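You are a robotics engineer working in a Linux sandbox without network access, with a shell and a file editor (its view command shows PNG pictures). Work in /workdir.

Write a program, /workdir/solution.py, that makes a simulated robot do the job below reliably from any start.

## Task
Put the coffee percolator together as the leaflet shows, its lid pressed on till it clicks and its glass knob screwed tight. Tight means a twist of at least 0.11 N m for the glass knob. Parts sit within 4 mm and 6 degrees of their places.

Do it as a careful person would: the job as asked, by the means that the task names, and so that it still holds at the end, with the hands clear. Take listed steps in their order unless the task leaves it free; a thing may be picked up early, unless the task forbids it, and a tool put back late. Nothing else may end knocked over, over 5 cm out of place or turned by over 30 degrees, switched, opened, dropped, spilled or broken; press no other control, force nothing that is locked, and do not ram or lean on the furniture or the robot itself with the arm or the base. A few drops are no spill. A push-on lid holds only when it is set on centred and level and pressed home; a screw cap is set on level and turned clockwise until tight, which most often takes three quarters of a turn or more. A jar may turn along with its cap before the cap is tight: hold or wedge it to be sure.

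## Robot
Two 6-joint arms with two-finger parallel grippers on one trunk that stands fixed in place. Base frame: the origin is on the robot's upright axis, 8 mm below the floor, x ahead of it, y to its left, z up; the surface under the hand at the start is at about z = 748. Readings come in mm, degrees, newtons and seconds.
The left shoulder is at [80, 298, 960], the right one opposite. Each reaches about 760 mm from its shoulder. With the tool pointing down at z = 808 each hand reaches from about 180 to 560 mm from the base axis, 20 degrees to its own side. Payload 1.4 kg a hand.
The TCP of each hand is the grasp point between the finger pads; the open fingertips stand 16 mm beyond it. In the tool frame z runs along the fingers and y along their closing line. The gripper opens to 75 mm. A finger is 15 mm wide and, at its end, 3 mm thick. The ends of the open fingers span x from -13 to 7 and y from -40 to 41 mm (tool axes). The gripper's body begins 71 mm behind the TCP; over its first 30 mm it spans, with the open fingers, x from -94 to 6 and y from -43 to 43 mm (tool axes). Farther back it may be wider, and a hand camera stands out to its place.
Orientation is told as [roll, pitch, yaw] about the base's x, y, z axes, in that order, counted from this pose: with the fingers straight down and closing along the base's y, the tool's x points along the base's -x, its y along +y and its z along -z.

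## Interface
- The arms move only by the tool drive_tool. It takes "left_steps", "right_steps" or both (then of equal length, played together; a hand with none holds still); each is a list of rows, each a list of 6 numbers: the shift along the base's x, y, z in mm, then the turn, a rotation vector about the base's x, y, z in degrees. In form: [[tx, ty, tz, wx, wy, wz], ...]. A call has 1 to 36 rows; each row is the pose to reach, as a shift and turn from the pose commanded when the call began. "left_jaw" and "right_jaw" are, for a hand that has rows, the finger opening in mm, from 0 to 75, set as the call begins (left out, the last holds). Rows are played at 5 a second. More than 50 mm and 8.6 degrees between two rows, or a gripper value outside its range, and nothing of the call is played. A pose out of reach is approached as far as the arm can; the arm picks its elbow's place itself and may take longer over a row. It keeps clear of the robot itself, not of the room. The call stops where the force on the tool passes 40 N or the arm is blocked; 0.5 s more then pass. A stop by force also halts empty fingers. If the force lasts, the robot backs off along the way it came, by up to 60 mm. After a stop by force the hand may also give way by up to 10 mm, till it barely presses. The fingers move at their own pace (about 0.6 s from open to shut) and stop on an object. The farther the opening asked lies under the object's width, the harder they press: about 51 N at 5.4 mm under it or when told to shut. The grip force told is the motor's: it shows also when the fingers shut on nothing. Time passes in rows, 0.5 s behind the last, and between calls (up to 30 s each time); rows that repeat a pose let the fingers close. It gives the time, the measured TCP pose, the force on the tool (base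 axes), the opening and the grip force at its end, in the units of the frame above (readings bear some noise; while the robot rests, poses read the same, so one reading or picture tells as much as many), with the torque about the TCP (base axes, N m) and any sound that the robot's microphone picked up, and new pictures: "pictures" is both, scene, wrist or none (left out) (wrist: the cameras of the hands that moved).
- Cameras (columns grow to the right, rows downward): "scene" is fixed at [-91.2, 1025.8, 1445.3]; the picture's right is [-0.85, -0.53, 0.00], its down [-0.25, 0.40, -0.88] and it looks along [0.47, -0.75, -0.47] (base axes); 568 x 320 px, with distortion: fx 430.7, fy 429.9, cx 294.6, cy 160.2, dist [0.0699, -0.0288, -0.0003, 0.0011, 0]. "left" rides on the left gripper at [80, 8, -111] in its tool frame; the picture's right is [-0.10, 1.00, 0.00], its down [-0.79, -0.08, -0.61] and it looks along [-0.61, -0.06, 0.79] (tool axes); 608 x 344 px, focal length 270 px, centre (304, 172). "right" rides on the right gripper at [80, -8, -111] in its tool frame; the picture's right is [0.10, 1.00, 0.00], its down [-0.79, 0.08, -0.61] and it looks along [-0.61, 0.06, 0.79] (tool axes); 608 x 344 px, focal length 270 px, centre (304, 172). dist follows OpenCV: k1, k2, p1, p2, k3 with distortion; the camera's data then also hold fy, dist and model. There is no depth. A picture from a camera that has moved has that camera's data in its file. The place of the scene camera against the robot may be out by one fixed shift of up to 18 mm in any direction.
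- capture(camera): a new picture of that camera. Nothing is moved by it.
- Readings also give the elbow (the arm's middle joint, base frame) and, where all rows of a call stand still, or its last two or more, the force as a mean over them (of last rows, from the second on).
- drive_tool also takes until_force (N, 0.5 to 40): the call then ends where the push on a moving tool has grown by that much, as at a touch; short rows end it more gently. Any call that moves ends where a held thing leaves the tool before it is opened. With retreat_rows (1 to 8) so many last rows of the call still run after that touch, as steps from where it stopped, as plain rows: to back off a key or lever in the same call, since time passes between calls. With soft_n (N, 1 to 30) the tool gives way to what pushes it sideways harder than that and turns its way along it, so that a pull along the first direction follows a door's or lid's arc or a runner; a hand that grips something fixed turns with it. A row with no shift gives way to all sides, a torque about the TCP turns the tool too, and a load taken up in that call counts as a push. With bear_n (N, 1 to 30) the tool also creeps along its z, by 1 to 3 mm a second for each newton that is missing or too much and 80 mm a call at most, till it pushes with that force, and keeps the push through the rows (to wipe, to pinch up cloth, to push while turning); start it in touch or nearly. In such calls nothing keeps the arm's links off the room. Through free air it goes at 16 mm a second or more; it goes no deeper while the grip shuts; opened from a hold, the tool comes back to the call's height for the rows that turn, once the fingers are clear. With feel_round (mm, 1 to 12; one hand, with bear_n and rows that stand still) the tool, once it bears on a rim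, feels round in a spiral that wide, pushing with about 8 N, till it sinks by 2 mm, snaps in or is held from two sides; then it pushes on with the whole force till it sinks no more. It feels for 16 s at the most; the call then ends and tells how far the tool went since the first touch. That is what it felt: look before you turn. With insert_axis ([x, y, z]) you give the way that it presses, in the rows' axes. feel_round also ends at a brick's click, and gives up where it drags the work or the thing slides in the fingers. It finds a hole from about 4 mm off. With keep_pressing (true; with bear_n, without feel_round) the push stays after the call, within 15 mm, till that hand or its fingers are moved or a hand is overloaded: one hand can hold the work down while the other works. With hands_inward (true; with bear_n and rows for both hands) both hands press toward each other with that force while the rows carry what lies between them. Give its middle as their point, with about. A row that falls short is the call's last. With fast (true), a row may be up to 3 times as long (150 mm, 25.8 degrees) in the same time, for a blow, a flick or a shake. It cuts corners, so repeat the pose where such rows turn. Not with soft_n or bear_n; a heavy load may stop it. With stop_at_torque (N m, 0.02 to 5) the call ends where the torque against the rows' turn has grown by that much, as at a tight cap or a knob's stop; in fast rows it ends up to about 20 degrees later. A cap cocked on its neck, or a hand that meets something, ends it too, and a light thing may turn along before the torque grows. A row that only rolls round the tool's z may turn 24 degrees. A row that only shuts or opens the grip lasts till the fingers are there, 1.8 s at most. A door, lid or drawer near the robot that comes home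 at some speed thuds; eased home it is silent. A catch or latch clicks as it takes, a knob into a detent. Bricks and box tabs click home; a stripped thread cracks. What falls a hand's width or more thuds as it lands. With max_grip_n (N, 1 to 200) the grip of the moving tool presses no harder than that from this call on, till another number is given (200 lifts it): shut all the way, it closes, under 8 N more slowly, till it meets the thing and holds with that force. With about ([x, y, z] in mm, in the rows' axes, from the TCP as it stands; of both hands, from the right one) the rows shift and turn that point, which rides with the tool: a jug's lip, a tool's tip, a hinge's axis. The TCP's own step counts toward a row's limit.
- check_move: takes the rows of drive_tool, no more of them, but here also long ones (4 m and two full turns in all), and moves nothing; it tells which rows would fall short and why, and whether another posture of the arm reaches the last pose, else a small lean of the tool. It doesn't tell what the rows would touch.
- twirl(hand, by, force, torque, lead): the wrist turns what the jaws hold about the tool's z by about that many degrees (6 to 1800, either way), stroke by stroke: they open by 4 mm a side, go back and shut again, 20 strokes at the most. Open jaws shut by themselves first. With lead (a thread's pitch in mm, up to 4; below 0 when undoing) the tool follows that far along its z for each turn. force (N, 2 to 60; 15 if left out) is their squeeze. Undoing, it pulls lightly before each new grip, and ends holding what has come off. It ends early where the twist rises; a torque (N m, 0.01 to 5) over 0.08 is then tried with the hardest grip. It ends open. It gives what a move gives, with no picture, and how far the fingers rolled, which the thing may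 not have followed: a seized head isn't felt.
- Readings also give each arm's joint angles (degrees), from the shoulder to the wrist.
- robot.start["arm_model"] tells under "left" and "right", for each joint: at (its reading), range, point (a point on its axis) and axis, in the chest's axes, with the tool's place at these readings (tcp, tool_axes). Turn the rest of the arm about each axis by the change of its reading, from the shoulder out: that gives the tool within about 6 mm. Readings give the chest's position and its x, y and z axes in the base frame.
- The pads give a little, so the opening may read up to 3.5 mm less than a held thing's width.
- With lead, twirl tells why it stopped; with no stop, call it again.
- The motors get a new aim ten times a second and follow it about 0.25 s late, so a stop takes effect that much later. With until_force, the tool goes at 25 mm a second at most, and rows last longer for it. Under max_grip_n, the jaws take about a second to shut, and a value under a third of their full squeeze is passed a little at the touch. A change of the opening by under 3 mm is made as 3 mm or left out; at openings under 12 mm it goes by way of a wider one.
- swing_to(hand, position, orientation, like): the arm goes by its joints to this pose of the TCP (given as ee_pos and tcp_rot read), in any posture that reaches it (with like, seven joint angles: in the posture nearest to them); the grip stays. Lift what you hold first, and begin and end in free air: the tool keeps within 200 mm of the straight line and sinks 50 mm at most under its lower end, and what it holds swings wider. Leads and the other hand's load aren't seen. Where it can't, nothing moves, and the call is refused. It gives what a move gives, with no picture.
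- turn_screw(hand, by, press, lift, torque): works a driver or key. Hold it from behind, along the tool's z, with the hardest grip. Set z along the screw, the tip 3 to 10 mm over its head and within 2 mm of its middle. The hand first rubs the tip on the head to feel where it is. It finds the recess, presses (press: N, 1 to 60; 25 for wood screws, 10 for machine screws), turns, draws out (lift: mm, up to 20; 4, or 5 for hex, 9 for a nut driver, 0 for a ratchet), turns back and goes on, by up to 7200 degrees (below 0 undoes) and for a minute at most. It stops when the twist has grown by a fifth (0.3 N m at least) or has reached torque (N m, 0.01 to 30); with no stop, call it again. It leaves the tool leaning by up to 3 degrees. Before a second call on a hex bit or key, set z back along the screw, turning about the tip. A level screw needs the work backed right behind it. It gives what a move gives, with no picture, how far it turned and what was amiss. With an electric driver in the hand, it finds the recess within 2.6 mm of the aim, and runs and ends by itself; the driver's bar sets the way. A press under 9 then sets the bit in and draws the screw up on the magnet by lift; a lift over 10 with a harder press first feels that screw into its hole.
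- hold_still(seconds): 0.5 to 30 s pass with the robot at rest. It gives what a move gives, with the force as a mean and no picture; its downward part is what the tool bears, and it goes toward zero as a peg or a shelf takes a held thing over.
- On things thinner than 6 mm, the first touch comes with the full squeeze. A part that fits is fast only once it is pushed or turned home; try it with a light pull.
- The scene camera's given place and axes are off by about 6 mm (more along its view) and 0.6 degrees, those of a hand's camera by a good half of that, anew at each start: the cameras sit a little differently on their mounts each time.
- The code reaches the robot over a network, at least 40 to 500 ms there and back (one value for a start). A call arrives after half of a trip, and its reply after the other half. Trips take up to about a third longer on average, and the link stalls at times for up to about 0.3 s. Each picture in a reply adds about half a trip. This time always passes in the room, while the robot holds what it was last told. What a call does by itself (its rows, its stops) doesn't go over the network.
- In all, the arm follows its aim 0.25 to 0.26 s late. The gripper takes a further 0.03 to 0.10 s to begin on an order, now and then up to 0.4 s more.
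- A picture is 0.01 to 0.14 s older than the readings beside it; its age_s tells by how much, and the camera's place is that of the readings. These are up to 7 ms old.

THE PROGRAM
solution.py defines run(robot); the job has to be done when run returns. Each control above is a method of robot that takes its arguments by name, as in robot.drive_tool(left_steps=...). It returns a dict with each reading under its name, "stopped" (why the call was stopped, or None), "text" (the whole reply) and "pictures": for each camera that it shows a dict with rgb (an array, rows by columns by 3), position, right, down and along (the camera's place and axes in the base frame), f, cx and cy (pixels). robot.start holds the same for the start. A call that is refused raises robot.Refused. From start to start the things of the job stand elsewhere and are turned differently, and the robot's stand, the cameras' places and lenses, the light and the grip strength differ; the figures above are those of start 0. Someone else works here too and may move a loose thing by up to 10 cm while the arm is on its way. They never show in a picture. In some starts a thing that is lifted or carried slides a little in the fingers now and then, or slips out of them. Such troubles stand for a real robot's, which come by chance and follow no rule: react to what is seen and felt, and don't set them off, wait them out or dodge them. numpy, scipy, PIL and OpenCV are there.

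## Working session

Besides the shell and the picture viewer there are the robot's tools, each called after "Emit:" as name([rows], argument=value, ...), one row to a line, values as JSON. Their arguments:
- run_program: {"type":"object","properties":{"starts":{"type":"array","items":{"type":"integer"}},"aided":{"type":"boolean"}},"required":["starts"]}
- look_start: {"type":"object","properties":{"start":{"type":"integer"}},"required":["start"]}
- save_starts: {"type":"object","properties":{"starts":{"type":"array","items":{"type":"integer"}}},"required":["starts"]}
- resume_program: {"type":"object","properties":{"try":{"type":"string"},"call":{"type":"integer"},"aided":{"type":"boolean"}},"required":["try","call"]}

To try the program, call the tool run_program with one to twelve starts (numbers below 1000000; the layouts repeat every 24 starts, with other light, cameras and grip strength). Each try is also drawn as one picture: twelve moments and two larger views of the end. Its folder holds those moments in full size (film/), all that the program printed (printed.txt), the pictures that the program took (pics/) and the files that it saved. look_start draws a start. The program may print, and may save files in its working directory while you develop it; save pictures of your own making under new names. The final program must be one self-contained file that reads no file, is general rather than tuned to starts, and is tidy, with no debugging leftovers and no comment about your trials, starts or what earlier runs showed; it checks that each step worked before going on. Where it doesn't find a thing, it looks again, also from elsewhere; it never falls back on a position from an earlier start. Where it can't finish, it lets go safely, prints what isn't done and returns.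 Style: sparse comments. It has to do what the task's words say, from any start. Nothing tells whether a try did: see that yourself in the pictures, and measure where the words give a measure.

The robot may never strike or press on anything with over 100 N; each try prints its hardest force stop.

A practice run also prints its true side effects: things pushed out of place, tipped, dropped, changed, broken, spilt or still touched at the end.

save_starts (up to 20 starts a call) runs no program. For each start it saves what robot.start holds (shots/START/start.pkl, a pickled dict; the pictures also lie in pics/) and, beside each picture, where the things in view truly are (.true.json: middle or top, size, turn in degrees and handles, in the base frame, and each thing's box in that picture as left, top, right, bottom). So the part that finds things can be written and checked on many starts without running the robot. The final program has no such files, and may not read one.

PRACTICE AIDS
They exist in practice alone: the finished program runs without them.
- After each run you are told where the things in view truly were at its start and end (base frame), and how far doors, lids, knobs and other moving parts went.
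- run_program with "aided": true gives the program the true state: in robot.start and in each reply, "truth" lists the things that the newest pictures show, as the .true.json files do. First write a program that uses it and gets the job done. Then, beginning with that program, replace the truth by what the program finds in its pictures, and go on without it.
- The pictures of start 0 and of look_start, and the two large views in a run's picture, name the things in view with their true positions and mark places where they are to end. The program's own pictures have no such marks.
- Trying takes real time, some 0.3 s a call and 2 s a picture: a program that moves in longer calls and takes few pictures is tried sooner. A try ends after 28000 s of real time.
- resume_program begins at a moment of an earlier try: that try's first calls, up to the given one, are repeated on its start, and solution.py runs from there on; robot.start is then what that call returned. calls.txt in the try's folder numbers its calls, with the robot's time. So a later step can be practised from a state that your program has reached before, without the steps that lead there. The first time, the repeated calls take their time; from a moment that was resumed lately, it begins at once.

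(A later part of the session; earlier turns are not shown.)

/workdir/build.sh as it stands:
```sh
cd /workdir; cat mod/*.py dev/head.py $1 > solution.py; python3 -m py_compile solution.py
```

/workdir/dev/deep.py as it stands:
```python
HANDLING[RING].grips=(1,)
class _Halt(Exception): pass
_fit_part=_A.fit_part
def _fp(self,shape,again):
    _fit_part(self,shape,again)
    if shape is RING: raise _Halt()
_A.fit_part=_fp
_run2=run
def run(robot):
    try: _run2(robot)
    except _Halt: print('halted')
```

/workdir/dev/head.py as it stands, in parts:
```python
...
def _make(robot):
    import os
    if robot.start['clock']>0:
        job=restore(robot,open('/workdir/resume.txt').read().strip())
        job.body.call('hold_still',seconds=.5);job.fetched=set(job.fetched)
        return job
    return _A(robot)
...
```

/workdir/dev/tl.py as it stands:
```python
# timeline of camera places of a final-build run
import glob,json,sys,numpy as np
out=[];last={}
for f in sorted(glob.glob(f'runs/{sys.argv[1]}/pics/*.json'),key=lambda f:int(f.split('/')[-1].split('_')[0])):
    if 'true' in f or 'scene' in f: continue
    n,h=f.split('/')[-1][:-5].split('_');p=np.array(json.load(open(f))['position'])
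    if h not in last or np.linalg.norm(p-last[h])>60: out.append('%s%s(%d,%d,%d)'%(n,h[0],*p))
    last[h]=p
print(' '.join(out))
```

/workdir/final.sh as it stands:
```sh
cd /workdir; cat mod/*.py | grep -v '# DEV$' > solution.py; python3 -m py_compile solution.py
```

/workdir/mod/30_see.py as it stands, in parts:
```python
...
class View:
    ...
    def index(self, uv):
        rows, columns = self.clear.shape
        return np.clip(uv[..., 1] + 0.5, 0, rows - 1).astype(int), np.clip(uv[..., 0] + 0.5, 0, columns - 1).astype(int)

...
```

Emit:
resume_program(try="067_start534", call=304, aided=true)

```text
start 534: the program crashed; ended at 453 s after 5 calls; force stops 0; side effects: none; picture: runs/083_start534/film.png
truly, at the start (base frame, mm): percolator pot middle [573.0, -56.0, 817.0], turned -19.0 degrees; pump stem middle [678.0, 258.0, 821.0], turned -94.0 degrees; stem spring middle [421.0, 62.0, 752.0], turned -62.0 degrees; coffee basket middle [517.0, 212.0, 762.0], turned -161.0 degrees; mesh filter middle [378.0, 289.0, 759.0], turned 158.0 degrees; spreader plate middle [579.0, -211.0, 749.0], turned -87.0 degrees; seal ring middle [548.0, 88.0, 746.0], turned 54.0 degrees; percolator lid middle [388.0, -205.0, 761.0], turned 4.0 degrees; glass knob middle [316.0, 11.0, 758.0], turned -161.0 degrees; rubber grommet middle [400.0, -476.0, 749.0], turned -90.0 degrees; cover thumb nut middle [382.0, 442.0, 748.0], turned -90.0 degrees; cover thumb nut middle [383.0, 517.0, 748.0], turned -90.0 degrees; rubber grommet middle [400.0, -528.0, 749.0], turned -90.0 degrees; burner thumb nut middle [400.0, -585.0, 748.0], turned -90.0 degrees; large burner cap middle [486.0, -466.0, 746.0], turned -90.0 degrees; large flame ring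 middle [480.0, -555.0, 747.0], turned -90.0 degrees
truly, at the end (base frame, mm): percolator pot middle [442.0, -84.0, 817.0], turned -14.0 degrees; seal ring middle [548.0, 88.0, 746.0], turned 54.0 degrees; percolator lid middle [429.0, -81.0, 903.0], turned 31.0 degrees; glass knob middle [316.0, 11.0, 758.0], turned -161.0 degrees; panel cover middle [557.0, 386.0, 774.0], turned 0.0 degrees; rubber grommet middle [400.0, -476.0, 749.0], turned -90.0 degrees; leaflet middle [854.0, 47.0, 875.0], turned -92.0 degrees; rubber grommet middle [400.0, -528.0, 749.0], turned -90.0 degrees; large burner cap middle [486.0, -466.0, 746.0], turned -90.0 degrees; cover thumb nut middle [382.0, 442.0, 748.0], turned -90.0 degrees; burner thumb nut middle [400.0, -585.0, 748.0], turned -90.0 degrees; large flame ring middle [480.0, -555.0, 747.0], turned -90.0 degrees; cover thumb nut middle [383.0, 517.0, 748.0], turned -90.0 degrees; large burner head middle [479.0, -643.0, 753.0], turned -90.0 degrees; drip bowl middle [611.0, -462.0, 748.0], turned -90.0 degrees
Traceback (most recent call last):
  File "solution.py", line 2271, in run
    try: _run2(robot)
         ~~~~~^^^^^^^
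  File "solution.py", line 2252, in run
    try: _run(robot)
         ~~~~^^^^^^^
  File "solution.py", line 2177, in run
    assembler.assemble()
    ~~~~~~~~~~~~~~~~~~^^
  File "solution.py", line 2155, in assemble
    self.fit_part(shape, attempt > 0)
    ~~~~~~~~~~~~~^^^^^^^^^^^^^^^^^^^^
  File "solution.py", line 2266, in _fp
    _fit_part(self,shape,again)
    ~~~~~~~~~^^^^^^^^^^^^^^^^^^
  File "solution.py", line 2128, in fit_part
    hold = self.fetch(shape)
  File "solution.py", line 1772, in fetch
    return self.take(shape, grasp)
           ~~~~~~~~~^^^^^^^^^^^^^^
  File "solution.py", line 1665, in take
    thing, tool = self.close_in(shape, grasp)
                  ~~~~~~~~~~~~~^^^^^^^^^^^^^^
  File "solution.py", line 1631, in close_in
    enough = (0.4 - 0.06 * noted.fallen if shape is KNOB else 0.45) - 0.04 * min(self.missed.count(shape), 2)
                                                                                 ^^^^^^^^^^^
AttributeError: 'Assembler' object has no attribute 'missed'
```

```bash
cd /workdir && grep -v "^  File\|^    \|Traceback" $(ls -d runs/*/ | tail -1)log.txt | cut -c1-170
```

```text
== ck 305 seal ring 444.4
seal ring left cost 1.0 pitch 30.0 h 1 t 444.4
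AttributeError: 'Assembler' object has no attribute 'missed'
```

```bash
cd /workdir && sed -i "s/job.fetched=set(job.fetched)/job.fetched=set(job.fetched);job.missed=getattr(job,'missed',[])/" dev/head.py && sh build.sh dev/deep.py
```

```text
(no output)
```

Emit:
resume_program(try="067_start534", call=304, aided=true)

```text
start 534: the program ran to its end; ended at 498 s after 40 calls; force stops 0; side effects: none; picture: runs/084_start534/film.png
truly, at the start (base frame, mm): percolator pot middle [573.0, -56.0, 817.0], turned -19.0 degrees; pump stem middle [678.0, 258.0, 821.0], turned -94.0 degrees; stem spring middle [421.0, 62.0, 752.0], turned -62.0 degrees; coffee basket middle [517.0, 212.0, 762.0], turned -161.0 degrees; mesh filter middle [378.0, 289.0, 759.0], turned 158.0 degrees; spreader plate middle [579.0, -211.0, 749.0], turned -87.0 degrees; seal ring middle [548.0, 88.0, 746.0], turned 54.0 degrees; percolator lid middle [388.0, -205.0, 761.0], turned 4.0 degrees; glass knob middle [316.0, 11.0, 758.0], turned -161.0 degrees; rubber grommet middle [400.0, -476.0, 749.0], turned -90.0 degrees; cover thumb nut middle [382.0, 442.0, 748.0], turned -90.0 degrees; cover thumb nut middle [383.0, 517.0, 748.0], turned -90.0 degrees; rubber grommet middle [400.0, -528.0, 749.0], turned -90.0 degrees; burner thumb nut middle [400.0, -585.0, 748.0], turned -90.0 degrees; large burner cap middle [486.0, -466.0, 746.0], turned -90.0 degrees; large flame ring middle [480.0, -555.0, 747.0], turned -90.0 degrees
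truly, at the end (base frame, mm): percolator pot middle [442.0, -84.0, 817.0], turned -14.0 degrees; spreader plate middle [427.0, -80.0, 879.0], turned -69.0 degrees; seal ring middle [429.0, -81.0, 908.0], turned 45.0 degrees; percolator lid middle [429.0, -81.0, 903.0], turned 31.0 degrees; glass knob middle [316.0, 11.0, 758.0], turned -161.0 degrees; panel cover middle [557.0, 386.0, 774.0], turned 0.0 degrees; cover thumb nut middle [382.0, 442.0, 748.0], turned -90.0 degrees
halted
```

```bash
cd /workdir && grep -v "^  File\|^    \|Traceback" $(ls -d runs/*/ | tail -1)log.txt | cut -c1-170; echo /workdir/runs/067_start528/ck_267.pkl > resume.txt
```

```text
== ck 305 seal ring 444.4
seal ring left cost 1.0 pitch 30.0 h 1 t 444.4
#1 pick [(0.86, 177)] [1.47 1.32 1.92] [ 27.5   -8.03 -46.28]
#2 pick [(0.84, 177), (0.76, 201)] [0.94 0.47 2.26] [-0.05 -0.76  0.35]
 grip 7.8 21.8
== ck 318 over pot 470.2
#3#4 held seal [  0.1  -5.3 205.6] t0.7 [(0.76, 214), (0.75, 152), (0.7, 333), (0.54, 94)] T[ -0.1  -6.2 206. ] t0 
#5#6 held seal [  0.1  -5.4 205.5] t0.7 [(0.77, 214), (0.76, 152), (0.7, 333), (0.51, 93)] T[ -0.1  -6.2 206. ] t0 
#7#8 held seal [  0.8   1.2 183.4] t0.7 [(0.83, 221), (0.74, 152), (0.72, 289), (0.48, 96)] T[  0.9   0.8 183. ] t0 
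#9#10 held seal [ -0.4  -0.5 183.6] t0.6 [(0.83, 216), (0.74, 152), (0.72, 288), (0.5, 97)] T[ -0.1  -1.2 184. ] t1 
#11#12 held seal [ -0.5  -0.2 179.8] t0.4 [(0.83, 237), (0.74, 152), (0.71, 297), (0.54, 95)] T[ -0.1  -0.2 180. ] t1 
== ck 337 settle 483.9
#13#14 seat seal [ -0.6  -0.4 162.2] t0.7 [(0.63, 123), (0.79, 43)] T[ -0.1  -0.2 162. ] t0 
<run_path>._Halt
```

Emit:
resume_program(try="067_start528", call=267, aided=true)

```text
start 528: the program ran to its end; ended at 443 s after 36 calls; force stops 0; side effects: none; picture: runs/085_start528/film.png
truly, at the start (base frame, mm): percolator pot middle [516.0, 197.0, 816.0], turned 87.0 degrees; pump stem middle [650.0, 265.0, 820.0], turned -135.0 degrees; stem spring middle [445.0, 356.0, 751.0], turned 36.0 degrees; coffee basket middle [665.0, -7.0, 761.0], turned 87.0 degrees; mesh filter middle [353.0, 350.0, 758.0], turned -1.0 degrees; spreader plate middle [641.0, -140.0, 748.0], turned 65.0 degrees; seal ring middle [449.0, -15.0, 745.0], turned -97.0 degrees; percolator lid middle [466.0, -188.0, 760.0], turned 129.0 degrees; glass knob middle [376.0, -59.0, 757.0], turned -144.0 degrees; rubber grommet middle [449.0, -403.0, 748.0], turned -86.0 degrees; rubber grommet middle [453.0, -455.0, 748.0], turned -86.0 degrees; burner thumb nut middle [458.0, -512.0, 747.0], turned -86.0 degrees; large burner cap middle [533.0, -386.0, 745.0], turned -86.0 degrees; cover thumb nut middle [356.0, 511.0, 747.0], turned -86.0 degrees; large flame ring middle [535.0, -475.0, 746.0], turned -86.0 degrees; panel cover middle [535.0, 469.0, 773.0], turned 4.0 degrees
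truly, at the end (base frame, mm): percolator pot middle [380.0, 102.0, 816.0], turned 94.0 degrees; spreader plate middle [380.0, 88.0, 878.0], turned 100.0 degrees; seal ring middle [381.0, 89.0, 907.0], turned -85.0 degrees; percolator lid middle [381.0, 90.0, 902.0], turned 156.0 degrees; glass knob middle [376.0, -59.0, 757.0], turned -144.0 degrees
halted
```

```bash
cd /workdir && grep -v "^  File\|^    \|Traceback" $(ls -d runs/*/ | tail -1)log.txt | cut -c1-170
```

```text
== ck 268 seal ring 393.3
seal ring right cost 0.0 pitch 24.0 h 1 t 393.3
#1 pick [(0.88, 188)] [ 0.7  -0.88  1.98] [ 18.62  10.94 -48.72]
#2 pick [(0.87, 188), (0.8, 213)] [ 0.6  -0.25  1.69] [ 0.21 -0.16 -0.56]
 grip 8.0 16.0
== ck 281 over pot 418.3
#3#4 held seal [  3.    3.9 206.8] t0.3 [(0.75, 196), (0.81, 162), (0.71, 335), (0.5, 94)] T[  3.1   5.3 207. ] t0 
#5#6 held seal [  3.    3.9 206.8] t0.3 [(0.76, 196), (0.82, 162), (0.71, 335), (0.49, 95)] T[  3.1   5.3 207. ] t0 
#7#8 held seal [  0.5   0.8 184.4] t0.1 [(0.78, 198), (0.83, 163), (0.77, 294), (0.49, 97)] T[  1.1   1.3 185. ] t0 
#9#10 held seal [ -0.9  -0.7 176.6] t6.8 [(0.77, 223), (0.66, 153), (0.75, 306), (0.61, 89)] T[  0.1   0.3 174. ] t7 
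== ck 296 settle 429.8
#11#12 seat seal [ -0.3  -0.8 162.1] t0.5 [(0.69, 120), (0.77, 67)] T[  0.1   0.3 162. ] t0 
<run_path>._Halt
```

```bash
cd /workdir; sh final.sh && python3 dev/unused.py; cp -r mod mod_086; cp solution.py final_086.py; grep -c DEV solution.py
```

```text
def run
local map_table bare 1073
local map_table bare 1077
local map_table bare 1079
arg put_knob hold
130 0
0
```

Emit:
run_program(starts=[552,553,554,555,556,557,558,559,560,561,562,563])

```text
start 552: the program ran to its end; ended at 716 s after 485 calls; force stops 0; side effects: none; picture: runs/086_start552/film.png
truly, at the start (base frame, mm): percolator pot middle [516.0, 197.0, 823.0], turned 87.0 degrees; pump stem middle [650.0, 265.0, 827.0], turned -135.0 degrees; stem spring middle [445.0, 356.0, 758.0], turned 36.0 degrees; coffee basket middle [665.0, -7.0, 768.0], turned 87.0 degrees; mesh filter middle [353.0, 350.0, 765.0], turned -1.0 degrees; spreader plate middle [641.0, -140.0, 755.0], turned 65.0 degrees; seal ring middle [449.0, -15.0, 752.0], turned -97.0 degrees; percolator lid middle [466.0, -188.0, 767.0], turned 129.0 degrees; glass knob middle [376.0, -59.0, 764.0], turned -144.0 degrees; rubber grommet middle [449.0, -403.0, 755.0], turned -86.0 degrees; rubber grommet middle [453.0, -455.0, 755.0], turned -86.0 degrees; large burner cap middle [533.0, -386.0, 752.0], turned -86.0 degrees; burner thumb nut middle [458.0, -512.0, 754.0], turned -86.0 degrees; large flame ring middle [535.0, -475.0, 753.0], turned -86.0 degrees; drip bowl middle [658.0, -372.0, 754.0], turned -86.0 degrees; large burner head middle [542.0, -563.0, 759.0], turned -86.0 degrees
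truly, at the end (base frame, mm): percolator pot middle [374.0, 103.0, 823.0], turned 63.0 degrees; seal ring middle [368.0, 92.0, 914.0], turned -100.0 degrees; percolator lid middle [368.0, 92.0, 909.0], turned 149.0 degrees; glass knob middle [368.0, 92.0, 934.0], turned -153.0 degrees; cover thumb nut middle [356.0, 511.0, 754.0], turned -86.0 degrees; rubber grommet middle [449.0, -403.0, 755.0], turned -86.0 degrees; rubber grommet middle [453.0, -455.0, 755.0], turned -86.0 degrees; burner thumb nut middle [458.0, -512.0, 754.0], turned -86.0 degrees; cover thumb nut middle [351.0, 586.0, 754.0], turned -86.0 degrees; panel cover middle [535.0, 469.0, 780.0], turned 4.0 degrees; large burner cap middle [533.0, -386.0, 752.0], turned -86.0 degrees; large flame ring middle [535.0, -475.0, 753.0], turned -86.0 degrees; large burner head middle [542.0, -563.0, 759.0], turned -86.0 degrees
Setback: the stem was not found
The percolator is assembled.

start 553: the program ran to its end; ended at 1058 s after 566 calls; force stops 0; side effects: none; picture: runs/086_start553/film.png
truly, at the start (base frame, mm): percolator pot middle [616.0, 92.0, 811.0], turned -77.0 degrees; pump stem middle [465.0, 58.0, 815.0], turned 141.0 degrees; stem spring middle [374.0, 140.0, 746.0], turned 149.0 degrees; coffee basket middle [509.0, 265.0, 756.0], turned 166.0 degrees; mesh filter middle [362.0, 267.0, 753.0], turned 157.0 degrees; spreader plate middle [620.0, -122.0, 743.0], turned 90.0 degrees; seal ring middle [428.0, 157.0, 740.0], turned 121.0 degrees; percolator lid middle [442.0, -160.0, 755.0], turned -169.0 degrees; glass knob middle [363.0, 51.0, 752.0], turned -9.0 degrees; cover thumb nut middle [370.0, 484.0, 742.0], turned -88.0 degrees; panel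 cover middle [547.0, 436.0, 768.0], turned 2.0 degrees; cover thumb nut middle [367.0, 559.0, 742.0], turned -88.0 degrees
truly, at the end (base frame, mm): percolator pot middle [501.0, -58.0, 811.0], turned -103.0 degrees; seal ring middle [504.0, -46.0, 902.0], turned 96.0 degrees; percolator lid middle [504.0, -46.0, 897.0], turned -173.0 degrees; glass knob middle [504.0, -46.0, 922.0], turned -41.0 degrees; rubber grommet middle [431.0, -433.0, 743.0], turned -88.0 degrees; rubber grommet middle [433.0, -485.0, 743.0], turned -88.0 degrees; burner thumb nut middle [436.0, -542.0, 742.0], turned -88.0 degrees; large burner cap middle [516.0, -418.0, 740.0], turned -88.0 degrees; panel cover middle [547.0, 436.0, 768.0], turned 2.0 degrees; large flame ring middle [514.0, -508.0, 741.0], turned -88.0 degrees; large burner head middle [518.0, -595.0, 747.0], turned -88.0 degrees
Setback: stopped in row 4 (right hand): the held thing left the tool; the commanded pose is now the measured one
The percolator is assembled.

start 554: the program ran to its end; ended at 739 s after 480 calls; force stops 0; side effects: none; picture: runs/086_start554/film.png
truly, at the start (base frame, mm): percolator pot middle [490.0, -73.0, 806.0], turned 9.0 degrees; pump stem middle [556.0, 93.0, 810.0], turned -23.0 degrees; stem spring middle [288.0, -274.0, 741.0], turned -76.0 degrees; coffee basket middle [357.0, 196.0, 751.0], turned -12.0 degrees; mesh filter middle [329.0, 7.0, 748.0], turned -176.0 degrees; spreader plate middle [541.0, -206.0, 738.0], turned -85.0 degrees; seal ring middle [379.0, 96.0, 735.0], turned -93.0 degrees; percolator lid middle [396.0, -226.0, 750.0], turned -83.0 degrees; glass knob middle [351.0, -99.0, 747.0], turned 10.0 degrees; cover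 thumb nut middle [311.0, 384.0, 737.0], turned -87.0 degrees; panel cover middle [489.0, 337.0, 763.0], turned 3.0 degrees
truly, at the end (base frame, mm): percolator pot middle [476.0, -21.0, 806.0], turned 8.0 degrees; seal ring middle [463.0, -24.0, 897.0], turned -99.0 degrees; percolator lid middle [463.0, -23.0, 892.0], turned -83.0 degrees; glass knob middle [463.0, -23.0, 917.0], turned -21.0 degrees; cover thumb nut middle [311.0, 384.0, 737.0], turned -87.0 degrees; cover thumb nut middle [308.0, 459.0, 737.0], turned -87.0 degrees; panel cover middle [489.0, 337.0, 763.0], turned 3.0 degrees; rubber grommet middle [378.0, -533.0, 738.0], turned -87.0 degrees; large burner cap middle [462.0, -518.0, 735.0], turned -87.0 degrees; rubber grommet middle [380.0, -585.0, 738.0], turned -87.0 degrees; fuse panel middle [474.0, 556.0, 782.0], turned -87.0 degrees; spares holder middle [304.0, 659.0, 740.0], turned -87.0 degrees; burner thumb nut middle [383.0, -641.0, 737.0], turned -87.0 degrees; large flame ring middle [462.0, -607.0, 736.0], turned -87.0 degrees; drip bowl middle [587.0, -507.0, 737.0], turned -87.0 degrees
The percolator is assembled.

start 555: the program ran to its end; ended at 811 s after 499 calls; force stops 0; side effects: none; picture: runs/086_start555/film.png
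truly, at the start (base frame, mm): percolator pot middle [629.0, 10.0, 825.0], turned 28.0 degrees; pump stem middle [748.0, 176.0, 828.0], turned -103.0 degrees; stem spring middle [485.0, -38.0, 760.0], turned -141.0 degrees; coffee basket middle [497.0, 302.0, 770.0], turned -12.0 degrees; mesh filter middle [467.0, 139.0, 766.0], turned -174.0 degrees; spreader plate middle [747.0, -179.0, 757.0], turned 55.0 degrees; seal ring middle [453.0, -91.0, 754.0], turned -6.0 degrees; percolator lid middle [560.0, -188.0, 769.0], turned 112.0 degrees; glass knob middle [564.0, 194.0, 765.0], turned -95.0 degrees; rubber grommet middle [478.0, -468.0, 756.0], turned -94.0 degrees; rubber grommet middle [474.0, -519.0, 756.0], turned -94.0 degrees; burner thumb nut middle [469.0, -576.0, 756.0], turned -94.0 degrees; large burner cap middle [563.0, -463.0, 754.0], turned -94.0 degrees; large flame ring middle [551.0, -551.0, 754.0], turned -94.0 degrees; large burner head middle [545.0, -639.0, 761.0], turned -94.0 degrees; cover thumb nut middle [524.0, 450.0, 756.0], turned -94.0 degrees
truly, at the end (base frame, mm): percolator pot middle [599.0, -3.0, 825.0], turned 12.0 degrees; pump stem middle [585.0, -6.0, 832.0], turned -139.0 degrees; spreader plate middle [585.0, -5.0, 887.0], turned 73.0 degrees; seal ring middle [453.0, -91.0, 754.0], turned -6.0 degrees; percolator lid middle [436.0, -200.0, 769.0], turned 114.0 degrees; glass knob middle [564.0, 194.0, 765.0], turned -95.0 degrees; rubber grommet middle [478.0, -468.0, 756.0], turned -94.0 degrees; rubber grommet middle [474.0, -519.0, 756.0], turned -94.0 degrees; burner thumb nut middle [469.0, -576.0, 756.0], turned -94.0 degrees; large burner cap middle [563.0, -463.0, 754.0], turned -94.0 degrees;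 large flame ring middle [551.0, -551.0, 754.0], turned -94.0 degrees
Setback: the pot is not where it was
Setback: the lid is out of reach
Setback: the lid is out of reach
Setback: the lid is out of reach
Setback: the lid is out of reach
Setback: the lid is out of reach
Not fitted: lid, seal ring, knob

start 556: the program ran to its end; ended at 821 s after 498 calls; force stops 0; side effects: none; picture: runs/086_start556/film.png
truly, at the start (base frame, mm): percolator pot middle [600.0, -39.0, 809.0], turned -154.0 degrees; pump stem middle [729.0, 110.0, 813.0], turned -126.0 degrees; stem spring middle [427.0, -214.0, 744.0], turned -80.0 degrees; coffee basket middle [583.0, 153.0, 754.0], turned 9.0 degrees; mesh filter middle [444.0, 175.0, 751.0], turned 130.0 degrees; spreader plate middle [682.0, -278.0, 741.0], turned -119.0 degrees; seal ring middle [397.0, -26.0, 738.0], turned -120.0 degrees; percolator lid middle [465.0, -325.0, 753.0], turned 106.0 degrees; glass knob middle [405.0, -97.0, 750.0], turned 106.0 degrees
truly, at the end (base frame, mm): percolator pot middle [435.0, 56.0, 809.0], turned 172.0 degrees; spreader plate middle [447.0, 55.0, 871.0], turned -85.0 degrees; seal ring middle [447.0, 54.0, 900.0], turned -136.0 degrees; percolator lid middle [448.0, 54.0, 895.0], turned 134.0 degrees; glass knob middle [448.0, 54.0, 920.0], turned 97.0 degrees; rubber grommet middle [403.0, -523.0, 741.0], turned -96.0 degrees; rubber grommet middle [397.0, -575.0, 741.0], turned -96.0 degrees; large burner cap middle [488.0, -521.0, 738.0], turned -96.0 degrees; burner thumb nut middle [392.0, -632.0, 740.0], turned -96.0 degrees; large flame ring middle [474.0, -609.0, 739.0], turned -96.0 degrees; panel cover middle [638.0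, 321.0, 766.0], turned -6.0 degrees
Setback: stopped in row 6 (left hand): the held thing left the tool; the commanded pose is now the measured one
The percolator is assembled.

start 557: the program ran to its end; ended at 1231 s after 592 calls; force stops 0; side effects: none; picture: runs/086_start557/film.png
truly, at the start (base frame, mm): percolator pot middle [495.0, -147.0, 814.0], turned -8.0 degrees; pump stem middle [703.0, 98.0, 817.0], turned 156.0 degrees; stem spring middle [417.0, 129.0, 749.0], turned -104.0 degrees; coffee basket middle [547.0, 7.0, 759.0], turned 127.0 degrees; mesh filter middle [528.0, 150.0, 755.0], turned 86.0 degrees; spreader plate middle [693.0, -213.0, 746.0], turned 164.0 degrees; seal ring middle [702.0, -111.0, 743.0], turned 89.0 degrees; percolator lid middle [534.0, -307.0, 758.0], turned 76.0 degrees; glass knob middle [378.0, -344.0, 754.0], turned -150.0 degrees; cover thumb nut middle [459.0, 407.0, 745.0], turned -94.0 degrees; cover thumb nut middle [453.0, 332.0, 745.0], turned -94.0 degrees; spares holder middle [479.0, 606.0, 748.0], turned -94.0 degrees; fuse panel middle [635.0, 483.0, 790.0], turned -94.0 degrees; panel cover middle [623.0, 264.0, 770.0], turned -4.0 degrees
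truly, at the end (base frame, mm): percolator pot middle [394.0, -89.0, 814.0], turned 22.0 degrees; seal ring middle [381.0, -93.0, 905.0], turned 127.0 degrees; percolator lid middle [382.0, -94.0, 900.0], turned 106.0 degrees; glass knob middle [382.0, -94.0, 925.0], turned -113.0 degrees; cover thumb nut middle [453.0, 332.0, 745.0], turned -94.0 degrees; cover thumb nut middle [459.0, 407.0, 745.0], turned -94.0 degrees; rubber grommet middle [408.0, -586.0, 745.0], turned -94.0 degrees; rubber grommet middle [404.0, -638.0, 745.0], turned -94.0 degrees; large burner cap middle [493.0, -581.0, 743.0], turned -94.0 degrees; spares holder middle [479.0, 606.0, 748.0], turned -94.0 degrees; panel cover middle [623.0, 264.0, 770.0], turned -4.0 degrees; burner thumb nut middle [399.0, -695.0, 745.0], turned -94.0 degrees; fuse panel middle [635.0, 483.0, 790.0], turned -94.0 degrees
Setback: the pot did not end up where it was put
Setback: stopped in row 6 (right hand): the held thing left the tool; the commanded pose is now the measured one
Setback: stopped in row 13 (right hand): the held thing left the tool; the commanded pose is now the measured one
The percolator is assembled.

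start 558: the program ran to its end; ended at 723 s after 488 calls; force stops 0; side effects: none; picture: runs/086_start558/film.png
truly, at the start (base frame, mm): percolator pot middle [573.0, -56.0, 810.0], turned -19.0 degrees; pump stem middle [678.0, 258.0, 813.0], turned -94.0 degrees; stem spring middle [421.0, 62.0, 745.0], turned -62.0 degrees; coffee basket middle [517.0, 212.0, 755.0], turned -161.0 degrees; mesh filter middle [378.0, 289.0, 751.0], turned 158.0 degrees; spreader plate middle [579.0, -211.0, 742.0], turned -87.0 degrees; seal ring middle [548.0, 88.0, 739.0], turned 54.0 degrees; percolator lid middle [388.0, -205.0, 754.0], turned 4.0 degrees; glass knob middle [316.0, 11.0, 750.0], turned -161.0 degrees; cover thumb nut middle [382.0, 442.0, 741.0], turned -90.0 degrees; panel cover middle [557.0, 386.0, 766.0], turned 0.0 degrees; cover thumb nut middle [383.0, 517.0, 741.0], turned -90.0 degrees
truly, at the end (base frame, mm): percolator pot middle [432.0, -87.0, 810.0], turned -26.0 degrees; seal ring middle [420.0, -82.0, 901.0], turned 12.0 degrees; percolator lid middle [421.0, -82.0, 896.0], turned 12.0 degrees; glass knob middle [421.0, -82.0, 920.0], turned 177.0 degrees; rubber grommet middle [400.0, -476.0, 741.0], turned -90.0 degrees; rubber grommet middle [400.0, -528.0, 741.0], turned -90.0 degrees; large burner cap middle [485.0, -466.0, 739.0], turned -90.0 degrees; panel cover middle [557.0, 386.0, 766.0], turned 0.0 degrees; burner thumb nut middle [400.0, -585.0, 741.0], turned -90.0 degrees; large flame ring middle [480.0, -555.0, 739.0], turned -90.0 degrees; large burner head middle [479.0, -643.0, 746.0], turned -90.0 degrees; drip bowl middle [611.0, -462.0, 741.0], turned -90.0 degrees; fuse panel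 middle [553.0, 606.0, 786.0], turned -90.0 degrees
The percolator is assembled.

start 559: the program ran to its end; ended at 710 s after 477 calls; force stops 0; side effects: none; picture: runs/086_start559/film.png
truly, at the start (base frame, mm): percolator pot middle [559.0, 49.0, 806.0], turned 4.0 degrees; pump stem middle [628.0, 299.0, 809.0], turned -54.0 degrees; stem spring middle [349.0, 106.0, 741.0], turned -129.0 degrees; coffee basket middle [505.0, 238.0, 751.0], turned 117.0 degrees; mesh filter middle [357.0, 322.0, 747.0], turned 77.0 degrees; spreader plate middle [638.0, -91.0, 738.0], turned -84.0 degrees; seal ring middle [298.0, 199.0, 735.0], turned -98.0 degrees; percolator lid middle [483.0, -127.0, 750.0], turned 117.0 degrees; glass knob middle [391.0, 41.0, 746.0], turned 84.0 degrees; cover thumb nut middle [366.0, 496.0, 737.0], turned -87.0 degrees; panel cover middle [544.0, 451.0, 762.0], turned 3.0 degrees; cover thumb nut middle [362.0, 571.0, 737.0], turned -87.0 degrees
truly, at the end (base frame, mm): percolator pot middle [514.0, 81.0, 806.0], turned -22.0 degrees; seal ring middle [501.0, 87.0, 897.0], turned -64.0 degrees; percolator lid middle [502.0, 86.0, 892.0], turned 121.0 degrees; glass knob middle [502.0, 86.0, 916.0], turned 91.0 degrees; cover thumb nut middle [366.0, 496.0, 737.0], turned -87.0 degrees; rubber grommet middle [444.0, -420.0, 737.0], turned -87.0 degrees; rubber grommet middle [447.0, -472.0, 737.0], turned -87.0 degrees; cover thumb nut middle [362.0, 571.0, 737.0], turned -87.0 degrees; burner thumb nut middle [450.0, -529.0, 737.0], turned -87.0 degrees; large burner cap middle [528.0, -404.0, 735.0], turned -87.0 degrees; panel cover middle [544.0, 451.0, 762.0], turned 3.0 degrees;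 large flame ring middle [528.0, -493.0, 735.0], turned -87.0 degrees; large burner head middle [533.0, -581.0, 742.0], turned -87.0 degrees
The percolator is assembled.

start 560: the program ran to its end; ended at 814 s after 468 calls; force stops 0; side effects: none; picture: runs/086_start560/film.png
truly, at the start (base frame, mm): percolator pot middle [609.0, 73.0, 820.0], turned 8.0 degrees; pump stem middle [650.0, 308.0, 824.0], turned 147.0 degrees; stem spring middle [603.0, 181.0, 755.0], turned -1.0 degrees; coffee basket middle [465.0, 257.0, 765.0], turned -85.0 degrees; mesh filter middle [336.0, 222.0, 762.0], turned -120.0 degrees; spreader plate middle [610.0, -95.0, 752.0], turned -108.0 degrees; seal ring middle [328.0, 19.0, 749.0], turned 153.0 degrees; percolator lid middle [450.0, -207.0, 764.0], turned 79.0 degrees; glass knob middle [363.0, 131.0, 761.0], turned 2.0 degrees; cover thumb nut middle [363.0, 506.0, 751.0], turned -88.0 degrees; panel cover middle [539.0, 456.0, 777.0], turned 2.0 degrees
truly, at the end (base frame, mm): percolator pot middle [476.0, 44.0, 820.0], turned -1.0 degrees; seal ring middle [463.0, 44.0, 911.0], turned 172.0 degrees; percolator lid middle [463.0, 44.0, 906.0], turned 100.0 degrees; glass knob middle [463.0, 44.0, 931.0], turned 3.0 degrees; rubber grommet middle [417.0, -412.0, 752.0], turned -88.0 degrees; rubber grommet middle [418.0, -464.0, 752.0], turned -88.0 degrees; burner thumb nut middle [420.0, -521.0, 751.0], turned -88.0 degrees; large burner cap middle [501.0, -398.0, 749.0], turned -88.0 degrees; panel cover middle [539.0, 456.0, 777.0], turned 2.0 degrees; large flame ring middle [499.0, -487.0, 750.0], turned -88.0 degrees; large burner head middle [502.0, -575.0, 756.0],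 turned -88.0 degrees; drip bowl middle [626.0, -389.0, 751.0], turned -88.0 degrees; pan support middle [631.0, -538.0, 777.0], turned -88.0 degrees
The percolator is assembled.

start 561: the program ran to its end; ended at 676 s after 406 calls; force stops 0; side effects: none; picture: runs/086_start561/film.png
truly, at the start (base frame, mm): percolator pot middle [718.0, 206.0, 825.0], turned -111.0 degrees; pump stem middle [510.0, 266.0, 828.0], turned 25.0 degrees; stem spring middle [734.0, 386.0, 760.0], turned 138.0 degrees; coffee basket middle [552.0, 8.0, 770.0], turned -61.0 degrees; mesh filter middle [430.0, 171.0, 766.0], turned -42.0 degrees; spreader plate middle [851.0, 104.0, 757.0], turned 129.0 degrees; seal ring middle [563.0, 138.0, 754.0], turned 46.0 degrees; percolator lid middle [751.0, -116.0, 769.0], turned -149.0 degrees; glass knob middle [627.0, -55.0, 765.0], turned -63.0 degrees; cover thumb nut middle [287.0, 350.0, 756.0], turned -47.0 degrees; panel cover middle [452.0, 430.0, 781.0], turned 43.0 degrees; cover thumb nut middle [235.0, 405.0, 756.0], turned -47.0 degrees; fuse panel middle [298.0, 587.0, 801.0], turned -47.0 degrees
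truly, at the end (base frame, mm): percolator pot middle [337.0, 256.0, 825.0], turned -91.0 degrees; pump stem middle [337.0, 269.0, 832.0], turned 13.0 degrees; coffee basket middle [337.0, 268.0, 860.0], turned -30.0 degrees; mesh filter middle [338.0, 269.0, 859.0], turned -76.0 degrees; spreader plate middle [851.0, 104.0, 757.0], turned 129.0 degrees; seal ring middle [563.0, 138.0, 754.0], turned 46.0 degrees; percolator lid middle [751.0, -116.0, 769.0], turned -149.0 degrees; glass knob middle [627.0, -55.0, 765.0], turned -63.0 degrees; panel cover middle [452.0, 430.0, 781.0], turned 43.0 degrees; fuse panel middle [298.0, 587.0, 801.0], turned -47.0 degrees
Setback: stopped in row 5 (left hand): the held thing left the tool; the commanded pose is now the measured one
Setback: the plate is out of reach
Setback: the plate is out of reach
Setback: the plate is out of reach
Setback: the plate is out of reach
Setback: the plate is out of reach
Not fitted: plate, lid, seal ring, knob

start 562: the program ran to its end; ended at 737 s after 490 calls; force stops 0; side effects: none; picture: runs/086_start562/film.png
truly, at the start (base frame, mm): percolator pot middle [601.0, -184.0, 824.0], turned 54.0 degrees; pump stem middle [695.0, -283.0, 827.0], turned -68.0 degrees; stem spring middle [576.0, -32.0, 759.0], turned 148.0 degrees; coffee basket middle [702.0, 5.0, 769.0], turned -121.0 degrees; mesh filter middle [648.0, 129.0, 765.0], turned 159.0 degrees; spreader plate middle [558.0, -361.0, 756.0], turned -134.0 degrees; seal ring middle [511.0, -80.0, 753.0], turned 108.0 degrees; percolator lid middle [414.0, -292.0, 768.0], turned 95.0 degrees; glass knob middle [549.0, 17.0, 764.0], turned 46.0 degrees; rubber grommet middle [215.0, -504.0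, 755.0], turned -128.0 degrees; large burner cap middle [289.0, -548.0, 753.0], turned -128.0 degrees; rubber grommet middle [183.0, -545.0, 755.0], turned -128.0 degrees
truly, at the end (base frame, mm): percolator pot middle [413.0, -149.0, 824.0], turned 98.0 degrees; seal ring middle [416.0, -161.0, 915.0], turned 136.0 degrees; percolator lid middle [415.0, -161.0, 910.0], turned 47.0 degrees; glass knob middle [415.0, -161.0, 934.0], turned 47.0 degrees; rubber grommet middle [215.0, -504.0, 755.0], turned -128.0 degrees; large burner cap middle [289.0, -548.0, 753.0], turned -128.0 degrees; rubber grommet middle [183.0, -545.0, 755.0], turned -128.0 degrees; large flame ring middle [230.0, -615.0, 753.0], turned -128.0 degrees; burner thumb nut middle [148.0, -589.0, 755.0], turned -128.0 degrees; drip bowl middle [390.0, -622.0, 755.0], turned -128.0 degrees; large burner head middle [175.0, -684.0, 760.0], turned -128.0 degrees; pan support middle [297.0, -739.0, 781.0], turned -128.0 degrees
Setback: stopped in row 6 (right hand): the held thing left the tool; the commanded pose is now the measured one
The percolator is assembled.

start 563: the program ran to its end; ended at 719 s after 423 calls; force stops 0; side effects: none; picture: runs/086_start563/film.png
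truly, at the start (base frame, mm): percolator pot middle [545.0, -156.0, 808.0], turned 171.0 degrees; pump stem middle [355.0, -137.0, 812.0], turned 65.0 degrees; stem spring middle [654.0, 18.0, 743.0], turned 68.0 degrees; coffee basket middle [485.0, -5.0, 753.0], turned -108.0 degrees; mesh filter middle [331.0, 54.0, 750.0], turned 27.0 degrees; spreader plate middle [619.0, -315.0, 740.0], turned 127.0 degrees; seal ring middle [475.0, -344.0, 737.0], turned -107.0 degrees; percolator lid middle [329.0, -333.0, 752.0], turned 88.0 degrees; glass knob middle [341.0, -226.0, 749.0], turned 77.0 degrees; cover thumb nut middle [323.0, 314.0, 739.0], turned -88.0 degrees; spares holder middle [321.0, 514.0, 742.0], turned -88.0 degrees; cover thumb nut middle [325.0, 239.0, 739.0], turned -88.0 degrees; fuse panel middle [490.0, 410.0, 784.0], turned -88.0 degrees; panel cover middle [502.0, 190.0, 765.0], turned 2.0 degrees
truly, at the end (base frame, mm): percolator pot middle [440.0, -117.0, 808.0], turned 155.0 degrees; seal ring middle [452.0, -123.0, 899.0], turned -79.0 degrees; percolator lid middle [452.0, -123.0, 894.0], turned 146.0 degrees; glass knob middle [452.0, -123.0, 919.0], turned 61.0 degrees; cover thumb nut middle [325.0, 239.0, 739.0], turned -88.0 degrees; fuse panel middle [490.0, 410.0, 784.0], turned -88.0 degrees; panel cover middle [502.0, 190.0, 765.0], turned 2.0 degrees; rubber grommet middle [381.0, -678.0, 740.0], turned -88.0 degrees
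The percolator is assembled.
```

```bash
cd /workdir; python3 dev/tl.py 086_start555 | cut -c1-900; grep -l "the pot is not\|pot did not" runs/*/printed.txt; cat dev/variants.py dev/sim.py
```

```text
000l(213,169,1127) 000r(191,-452,1127) 007l(202,306,1104) 009l(196,211,1107) 012l(296,123,1092) 014l(353,281,1090) 017l(391,226,1067) 019l(182,333,1098) 022r(203,-307,1104) 024r(195,-212,1106) 027r(295,-125,1091) 029r(355,-282,1090) 032r(391,-227,1065) 034r(182,-334,1096) 037l(461,102,963) 052l(401,170,968) 055l(560,210,924) 082l(395,113,1063) 083r(333,-208,1079) 095l(200,301,1103) 098l(189,206,1105) 100l(290,118,1089) 102l(352,275,1089) 105l(387,221,1066) 107l(182,331,1095) 109r(198,-304,1098) 112r(187,-204,1102) 114r(289,-114,1087) 116r(350,-276,1087) 118r(388,-219,1066) 121r(177,-335,1092) 124r(409,-208,807) 126r(307,-95,825) 129l(557,213,903) 144l(300,136,910) 148r(307,-82,930) 159r(460,-71,1071) 160l(434,281,1085) 162r(455,-73,911) 179r(466,-67,997) 183r(309,-94,832) 193r(461,-69,980) 238l(315,305,844) 249l(462,60,997) 250r(431,-283,1080) 273r(464,-67,995) 274l(455,243,1059) 293r(40
runs/026_start8/printed.txt
runs/027_start5/printed.txt
runs/031_start4/printed.txt
runs/033_start64/printed.txt
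runs/044_start242/printed.txt
runs/044_start245/printed.txt
runs/046_start261/printed.txt
runs/049_start276/printed.txt
runs/049_start280/printed.txt
runs/049_start281/printed.txt
runs/051_start483/printed.txt
runs/052_start497/printed.txt
runs/052_start499/printed.txt
runs/066_start532/printed.txt
runs/066_start536/printed.txt
runs/072_start528/printed.txt
runs/080_start546/printed.txt
runs/080_start547/printed.txt
runs/086_start555/printed.txt
runs/086_start557/printed.txt
from dev.layouts import *
def xform(A,B):
    n=[k for k in names if k in A and k in B]
    a=np.array([complex(*A[k]['centre'][:2]) for k in n]);b=np.array([complex(*B[k]['centre'][:2]) for k in n])
    r=((b-b.mean())*np.conj(a-a.mean())).sum();r/=abs(r)
    return r,b.mean()-r*a.mean()
V={}
for s in S:
    r,t=xform(lay(s%24),lay(s))
    for k in V.setdefault(s%24,[]):
        if abs(k[0]-r)<.02 and abs(k[1]-t)<8: k[2].append(s);break
    else: V[s%24].append((r,t,[s]))
if __name__=='__main__':
  for l in range(24):
    for r,t,ss in V[l]:
        T=lay(ss[0]);d={k.split()[-1]:min(abs(complex(*T[k]['centre'][:2])-complex(60,y)) for y in(300,-300)) for k in names if k in T}
        print(l,'r%.0f t(%.0f,%.0f)'%(np.angle(r,1),t.real,t.imag),ss[0],'n%d'%len(ss),'pot',round(d['pot']),{k:round(v) for k,v in d.items() if v>690 and k!='pot'} or '')
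# kinematic run of the whole job on every known stand
from dev.lib import *
import dev.lib as L
from dev.variants import V,lay,xform
from multiprocessing import Pool
L.say=lambda*a:0;L.truth=lambda*a:0
def variant_of(sc,l):
    p=sc.things[LID].foot[:2]
    return min((v[2][0] for v in V[l]),key=lambda s:norm(np.array(lay(s)['percolator lid']['centre'][:2])-p) if 'percolator lid' in lay(s) else 1e9)
def ck_scene(path):
    class U(pickle.Unpickler):
        def persistent_load(s,k): return None if k=='BODY' else vars(L)[{'_A':'Assembler'}.get(k,k)]
    return U(open(path,'rb')).load().scene
def full(s):
    T=dict(lay(s))
    for v in V[s%24]:
        r,t=xform(lay(v[2][0]),lay(s))
        for n,k in lay(v[2][0]).items():
            if n in NAMES and n not in T:
                c=r*complex(*k['centre'][:2])+t;T[n]=dict(centre=[c.real,c.imag],yaw=k['yaw']+np.angle(r,1),foot_top_z=T['percolator pot']['foot_top_z'])
    return T
def make(s):
    st=pickle.load(open(f'/workdir/shots/{s}/start.pkl','rb'))
    job=Assembler(FakeRobot([st]));sc=job.scene;T=full(s)
    sc.table=T['percolator pot']['foot_top_z'][0];sc.handle=T['percolator pot']['yaw']
    for n,t in T.items():
        if n in NAMES: sc.things[NAMES[n]]=Thing(NAMES[n],pose((*tfoot(t,NAMES[n])[:2],sc.table)))
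    P=sc.places(CELL);P=P[:,0]+1j*P[:,1];bare=np.zeros(len(P),bool)
    for f in glob.glob('/workdir/runs/0[4-9]*/ck_28.pkl'):
        if int(f.split('_start')[1].split('/')[0])%24!=s%24 or int(f.split('/')[3][:3])<46: continue
        try: o=ck_scene(f)
        except Exception as e: continue
        K=[k for k in o.things if k in sc.things];a,b=(np.array([complex(*x.things[k].foot[:2]) for k in K]) for x in(sc,o))
        r=((b-b.mean())*np.conj(a-a.mean())).sum();r/=abs(r);Q=r*(P-a.mean())+b.mean()
        bare|=o.room_at(np.c_[Q.real,Q.imag])>0
    sc.bare=bare.reshape(sc.bare.shape);sc.map_table([])
    return job
def one(s,seed=None):
    job=make(s);sc=job.scene;out=[];bad=[];cur=[None]
    if seed is not None:
        rng=np.random.default_rng(seed+s)
        for a in job.arms: a.errors=rng.multivariate_normal(np.zeros(42),inv(LINK_ERROR_WEIGHTS))*.8
    Q={arm.name:arm.joints_for(homes(arm)[0]) for arm in job.arms}
    Arm.q=property(lambda s:Q[s.name]);Arm.opening=property(lambda s:30)
    def follow(s,track,**k):
        X=[s.tool_at(q) for q in [s.q,*track]];Q[s.name]=track[-1]
        jump=max(norm(twist(B@inv(A))[3:]) for A,B in zip(X,X[1:]));far=max(norm((B-A)[:3,3]) for A,B in zip(X,X[1:]))
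        P=sweep(job.bulk(s),*X);g=gap_to(P,sc.posts([cur[0]]));z=P[:,2].min()-sc.table
        if jump>15 or far>100 or g<1 or z<-3: bad.append('%s j%d f%d g%d z%d'%(len(out),jump,far,g,z))
    Arm.follow=follow
    def close_in(shape,g):
        job.travel(g.arm,g.X@BACK,g.jaw,then=[g.X]);cur[0]=shape;g.arm.move(within_reach(g.arm,g.X))
        out.append('%s:%s%d'%(shape.name[:3],g.arm.name[0],tilt(g.X@DOWNWARD))+('R%d'%(np.arcsin(abs(g.X[2,1]))/RAD) if abs(g.X[2,1])>.1 else ''))
        return sc.things[shape],g.X
    def lift(arm,thing,tool,height,by):
        job.hold=Hold(arm,thing,tool,height);arm.move(shifted(arm.tool,by));return job.hold
    def set_down(tool):
        h=job.hold;h.arm.move(tool);job.hold=None;X=tool@h.Z;out[-1]+='>%d,%d'%tuple(X[:2,3].round())
        sc.things[h.shape]=Thing(h.shape,pose((*X[:2,3],sc.table)));h.arm.move(h.arm.tool@BACK)
    def pull_in(shape,g):
        close_in(shape,g);out[-1]+='HOOK';g.arm.move(shifted(g.arm.tool,g.pull));g.arm.move(g.arm.tool@BACK);sc.things[shape].X=shifted(sc.things[shape].X,g.pull)
    job.close_in,job.lift,job.set_down,job.pull_in,job.confirm,job.survey=close_in,lift,set_down,pull_in,lambda*a:0,lambda*a:[job.park(arm) for arm in job.far_hand_last()]
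    t0=time.time();far=[0,0]
    try:
        job.stand_pot();t1=time.time()
        for shape in PARTS:
            if shape not in sc.things: continue
            hold=job.fetch(shape);arm,handling=hold.arm,HANDLING[shape]
            above,inside=(hold.tool_for(job.pot_foot+height*UP) for height in(sc.crown_top+25,handling.let_go))
            job.travel(arm,above,then=[inside]);job.watch(arm,above,inside);job.hold=None
            o=job.other(arm);ray=job.pot_foot+150*UP-(o.tool@o.mount)[:3,3];far=[max(far[0],norm(ray)),max(far[1],abs(np.cos((bearing(ray)-bearing(job.pot_foot-arm.root))*RAD)))]
            sc.crown_top=max(sc.crown_top,handling.let_go+shape.height+2);job.done.append(shape)
            cur[0]=POT;job.leave_pot(arm)
    except Setback as e: out.append('FAIL '+str(e))
    out=[o for o in out if len(o)>7]
    return '%d %s pot%s eye %d/%.2f %s %.0fs'%(s,' '.join(out),sorted(int(norm((job.pot_foot-a.root)[:2])) for a in job.arms) if POT in sc.things else '',*far,bad or '',time.time()-t0)
def _one(a):
    try: return one(*a)
    except Exception:
        import traceback;return str(a)+traceback.format_exc()
if __name__=='__main__':
    seed=int(os.environ['SEED']) if 'SEED' in os.environ else None
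    ss=[int(a) for a in sys.argv[1:]] or [v[2][0] for l in range(24) for v in V[l]]
    with Pool(2) as p:
        for l in p.imap(_one,[(s,seed) for s in ss]): print(l,flush=True)
```

```bash
cd /workdir && timeout 500 python3 -m dev.variants | awk '{print}' | cut -c1-110 > a.txt; wc -l a.txt; python3 - <<'E'
import re
tot={};rows=[]
for l in open('a.txt'):
    w=l.split();L=int(w[0]);n=int(w[4][1:]);tot[L]=tot.get(L,0)+n
    d=eval(l[l.index('{'):]) if '{' in l else {};d['pot']=int(w[6]);rows.append((L,w[3],n,d))
lim={'pot':740,'plate':750,'stem':765,'spring':705}
for L,s,n,d in rows:
    if any(v>lim.get(k,735) for k,v in d.items()): print(L,s,n,'/',tot[L],d)
E
for r in 026_start8 027_start5 031_start4 033_start64 046_start261 049_start276 049_start280 049_start281; do echo -n "$r: "; grep "== ck\|SETBACK" runs/$r/log.txt | grep -B2 "SETBACK the pot" | cut -d' ' -f4-5 | tr '\n' '|'; echo; done
```

```text
53 a.txt
1 529 1 / 8 {'plate': 719, 'pot': 769}
9 9 4 / 22 {'plate': 815, 'lid': 715, 'pot': 665}
9 57 7 / 22 {'spring': 717, 'pot': 555}
11 59 4 / 10 {'spring': 714, 'pot': 632}
11 515 2 / 10 {'spring': 736, 'plate': 741, 'pot': 657}
21 1125 1 / 7 {'spring': 727, 'ring': 727, 'pot': 603}
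23 1031 2 / 6 {'stem': 795, 'basket': 731, 'pot': 619}
026_start8: stem 87.6|over pot|is not|stem 175.8|over pot|is not|stem 266.2|over pot|is not|stem 353.2|over pot|is not|
027_start5: pot 39.7|is not|
031_start4: pot 47.6|is not|pot 111.0|is not|
033_start64: knob 464.8|over pot|is not|
046_start261: pot 44.6|is not|
049_start276: pot 39.5|is not|
049_start280: knob 541.2|over pot|is not|
049_start281: stem 97.8|over pot|is not|
```

```bash
cd /workdir && for r in 033_start64 049_start280; do grep "^table\|confirm" runs/$r/log.txt | cut -c1-150; echo; done; for r in 044_start242 044_start245 051_start483 052_start497 052_start499 066_start532 066_start536; do echo -n "$r: "; python3 dev/tl.py $r | grep -o "[0-9]*l([12][0-9][0-9],[23][0-9][0-9],110[0-9]) [0-9]*l(1[0-9][0-9],2[0-2][0-9],110[0-9])" | cut -d'l' -f1 | tr '\n' ' '; cut -c1-45 runs/$r/printed.txt | tr '\n' '|'; echo; done
```

```text
#17 confirm [(0.74, 130)] [ 2.79 -1.85 -0.01] ([498.0, 168.0, 749.0], [733.0, 764.0], 'yaw', 32.0, 'tilt', 0)
table 729.95 handle 0 ([562.0, 20.0, 808.0], [733.0, 883.0], 'yaw', 0.0, 'tilt', 0)
table 729.4 handle 237 ([555.0, -7.0, 808.0], [733.0, 883.0], 'yaw', -125.0, 'tilt', 0)
table 728.93 handle 108 ([569.0, 3.0, 808.0], [733.0, 883.0], 'yaw', 108.0, 'tilt', 0)
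table 728.54 handle 69 ([587.0, 7.0, 808.0], [733.0, 883.0], 'yaw', 69.0, 'tilt', 0)

table 734.69 handle 177 ([624.0, 51.0, 811.0], [736.0, 886.0], 'yaw', 176.0, 'tilt', 0)
#3 confirm [(0.6, 402)] [-0.26  1.02  3.01] ([514.0, 15.0, 811.0], [736.0, 886.0], 'yaw', -156.0, 'tilt', 0)
#117 confirm [(0.6, 135)] [ 1.19 -3.29  0.44] ([402.0, 137.0, 752.0], [736.0, 767.0], 'yaw', -15.0, 'tilt', 0)
table 733.98 handle 204 ([504.0, 23.0, 811.0], [736.0, 886.0], 'yaw', -155.0, 'tilt', 0)
table 733.48 handle 207 ([504.0, 23.0, 811.0], [736.0, 886.0], 'yaw', -155.0, 'tilt', 0)

044_start242: 007 Setback: the pot is not where it was|The percolator is assembled.|
044_start245: 007 Setback: the pot is not where it was|The percolator is assembled.|
051_start483: 007 Setback: the pot is not where it was|The percolator is assembled.|
052_start497: 007 082 Setback: the pot is not where it was|The percolator is assembled.|
052_start499: 007 439 Setback: the pot is not where it was|Setback: stopped in row 5 (right hand): the h|Setback: stopped in row 20 (right hand): the |Setback: the seal ring is not to be seen in i|Setback: the seal ring is not to be seen in i|Setback: the seal ring is not to be seen in i|Setback: the seal ring is not to be seen in i|Not fitted: seal ring, knob|
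066_start532: 007 Setback: the pot is not where it was|Setback: stopped in row 4 (right hand): the h|The percolator is assembled.|
066_start536: Setback: the pot is not where it was|The percolator is assembled.|
```

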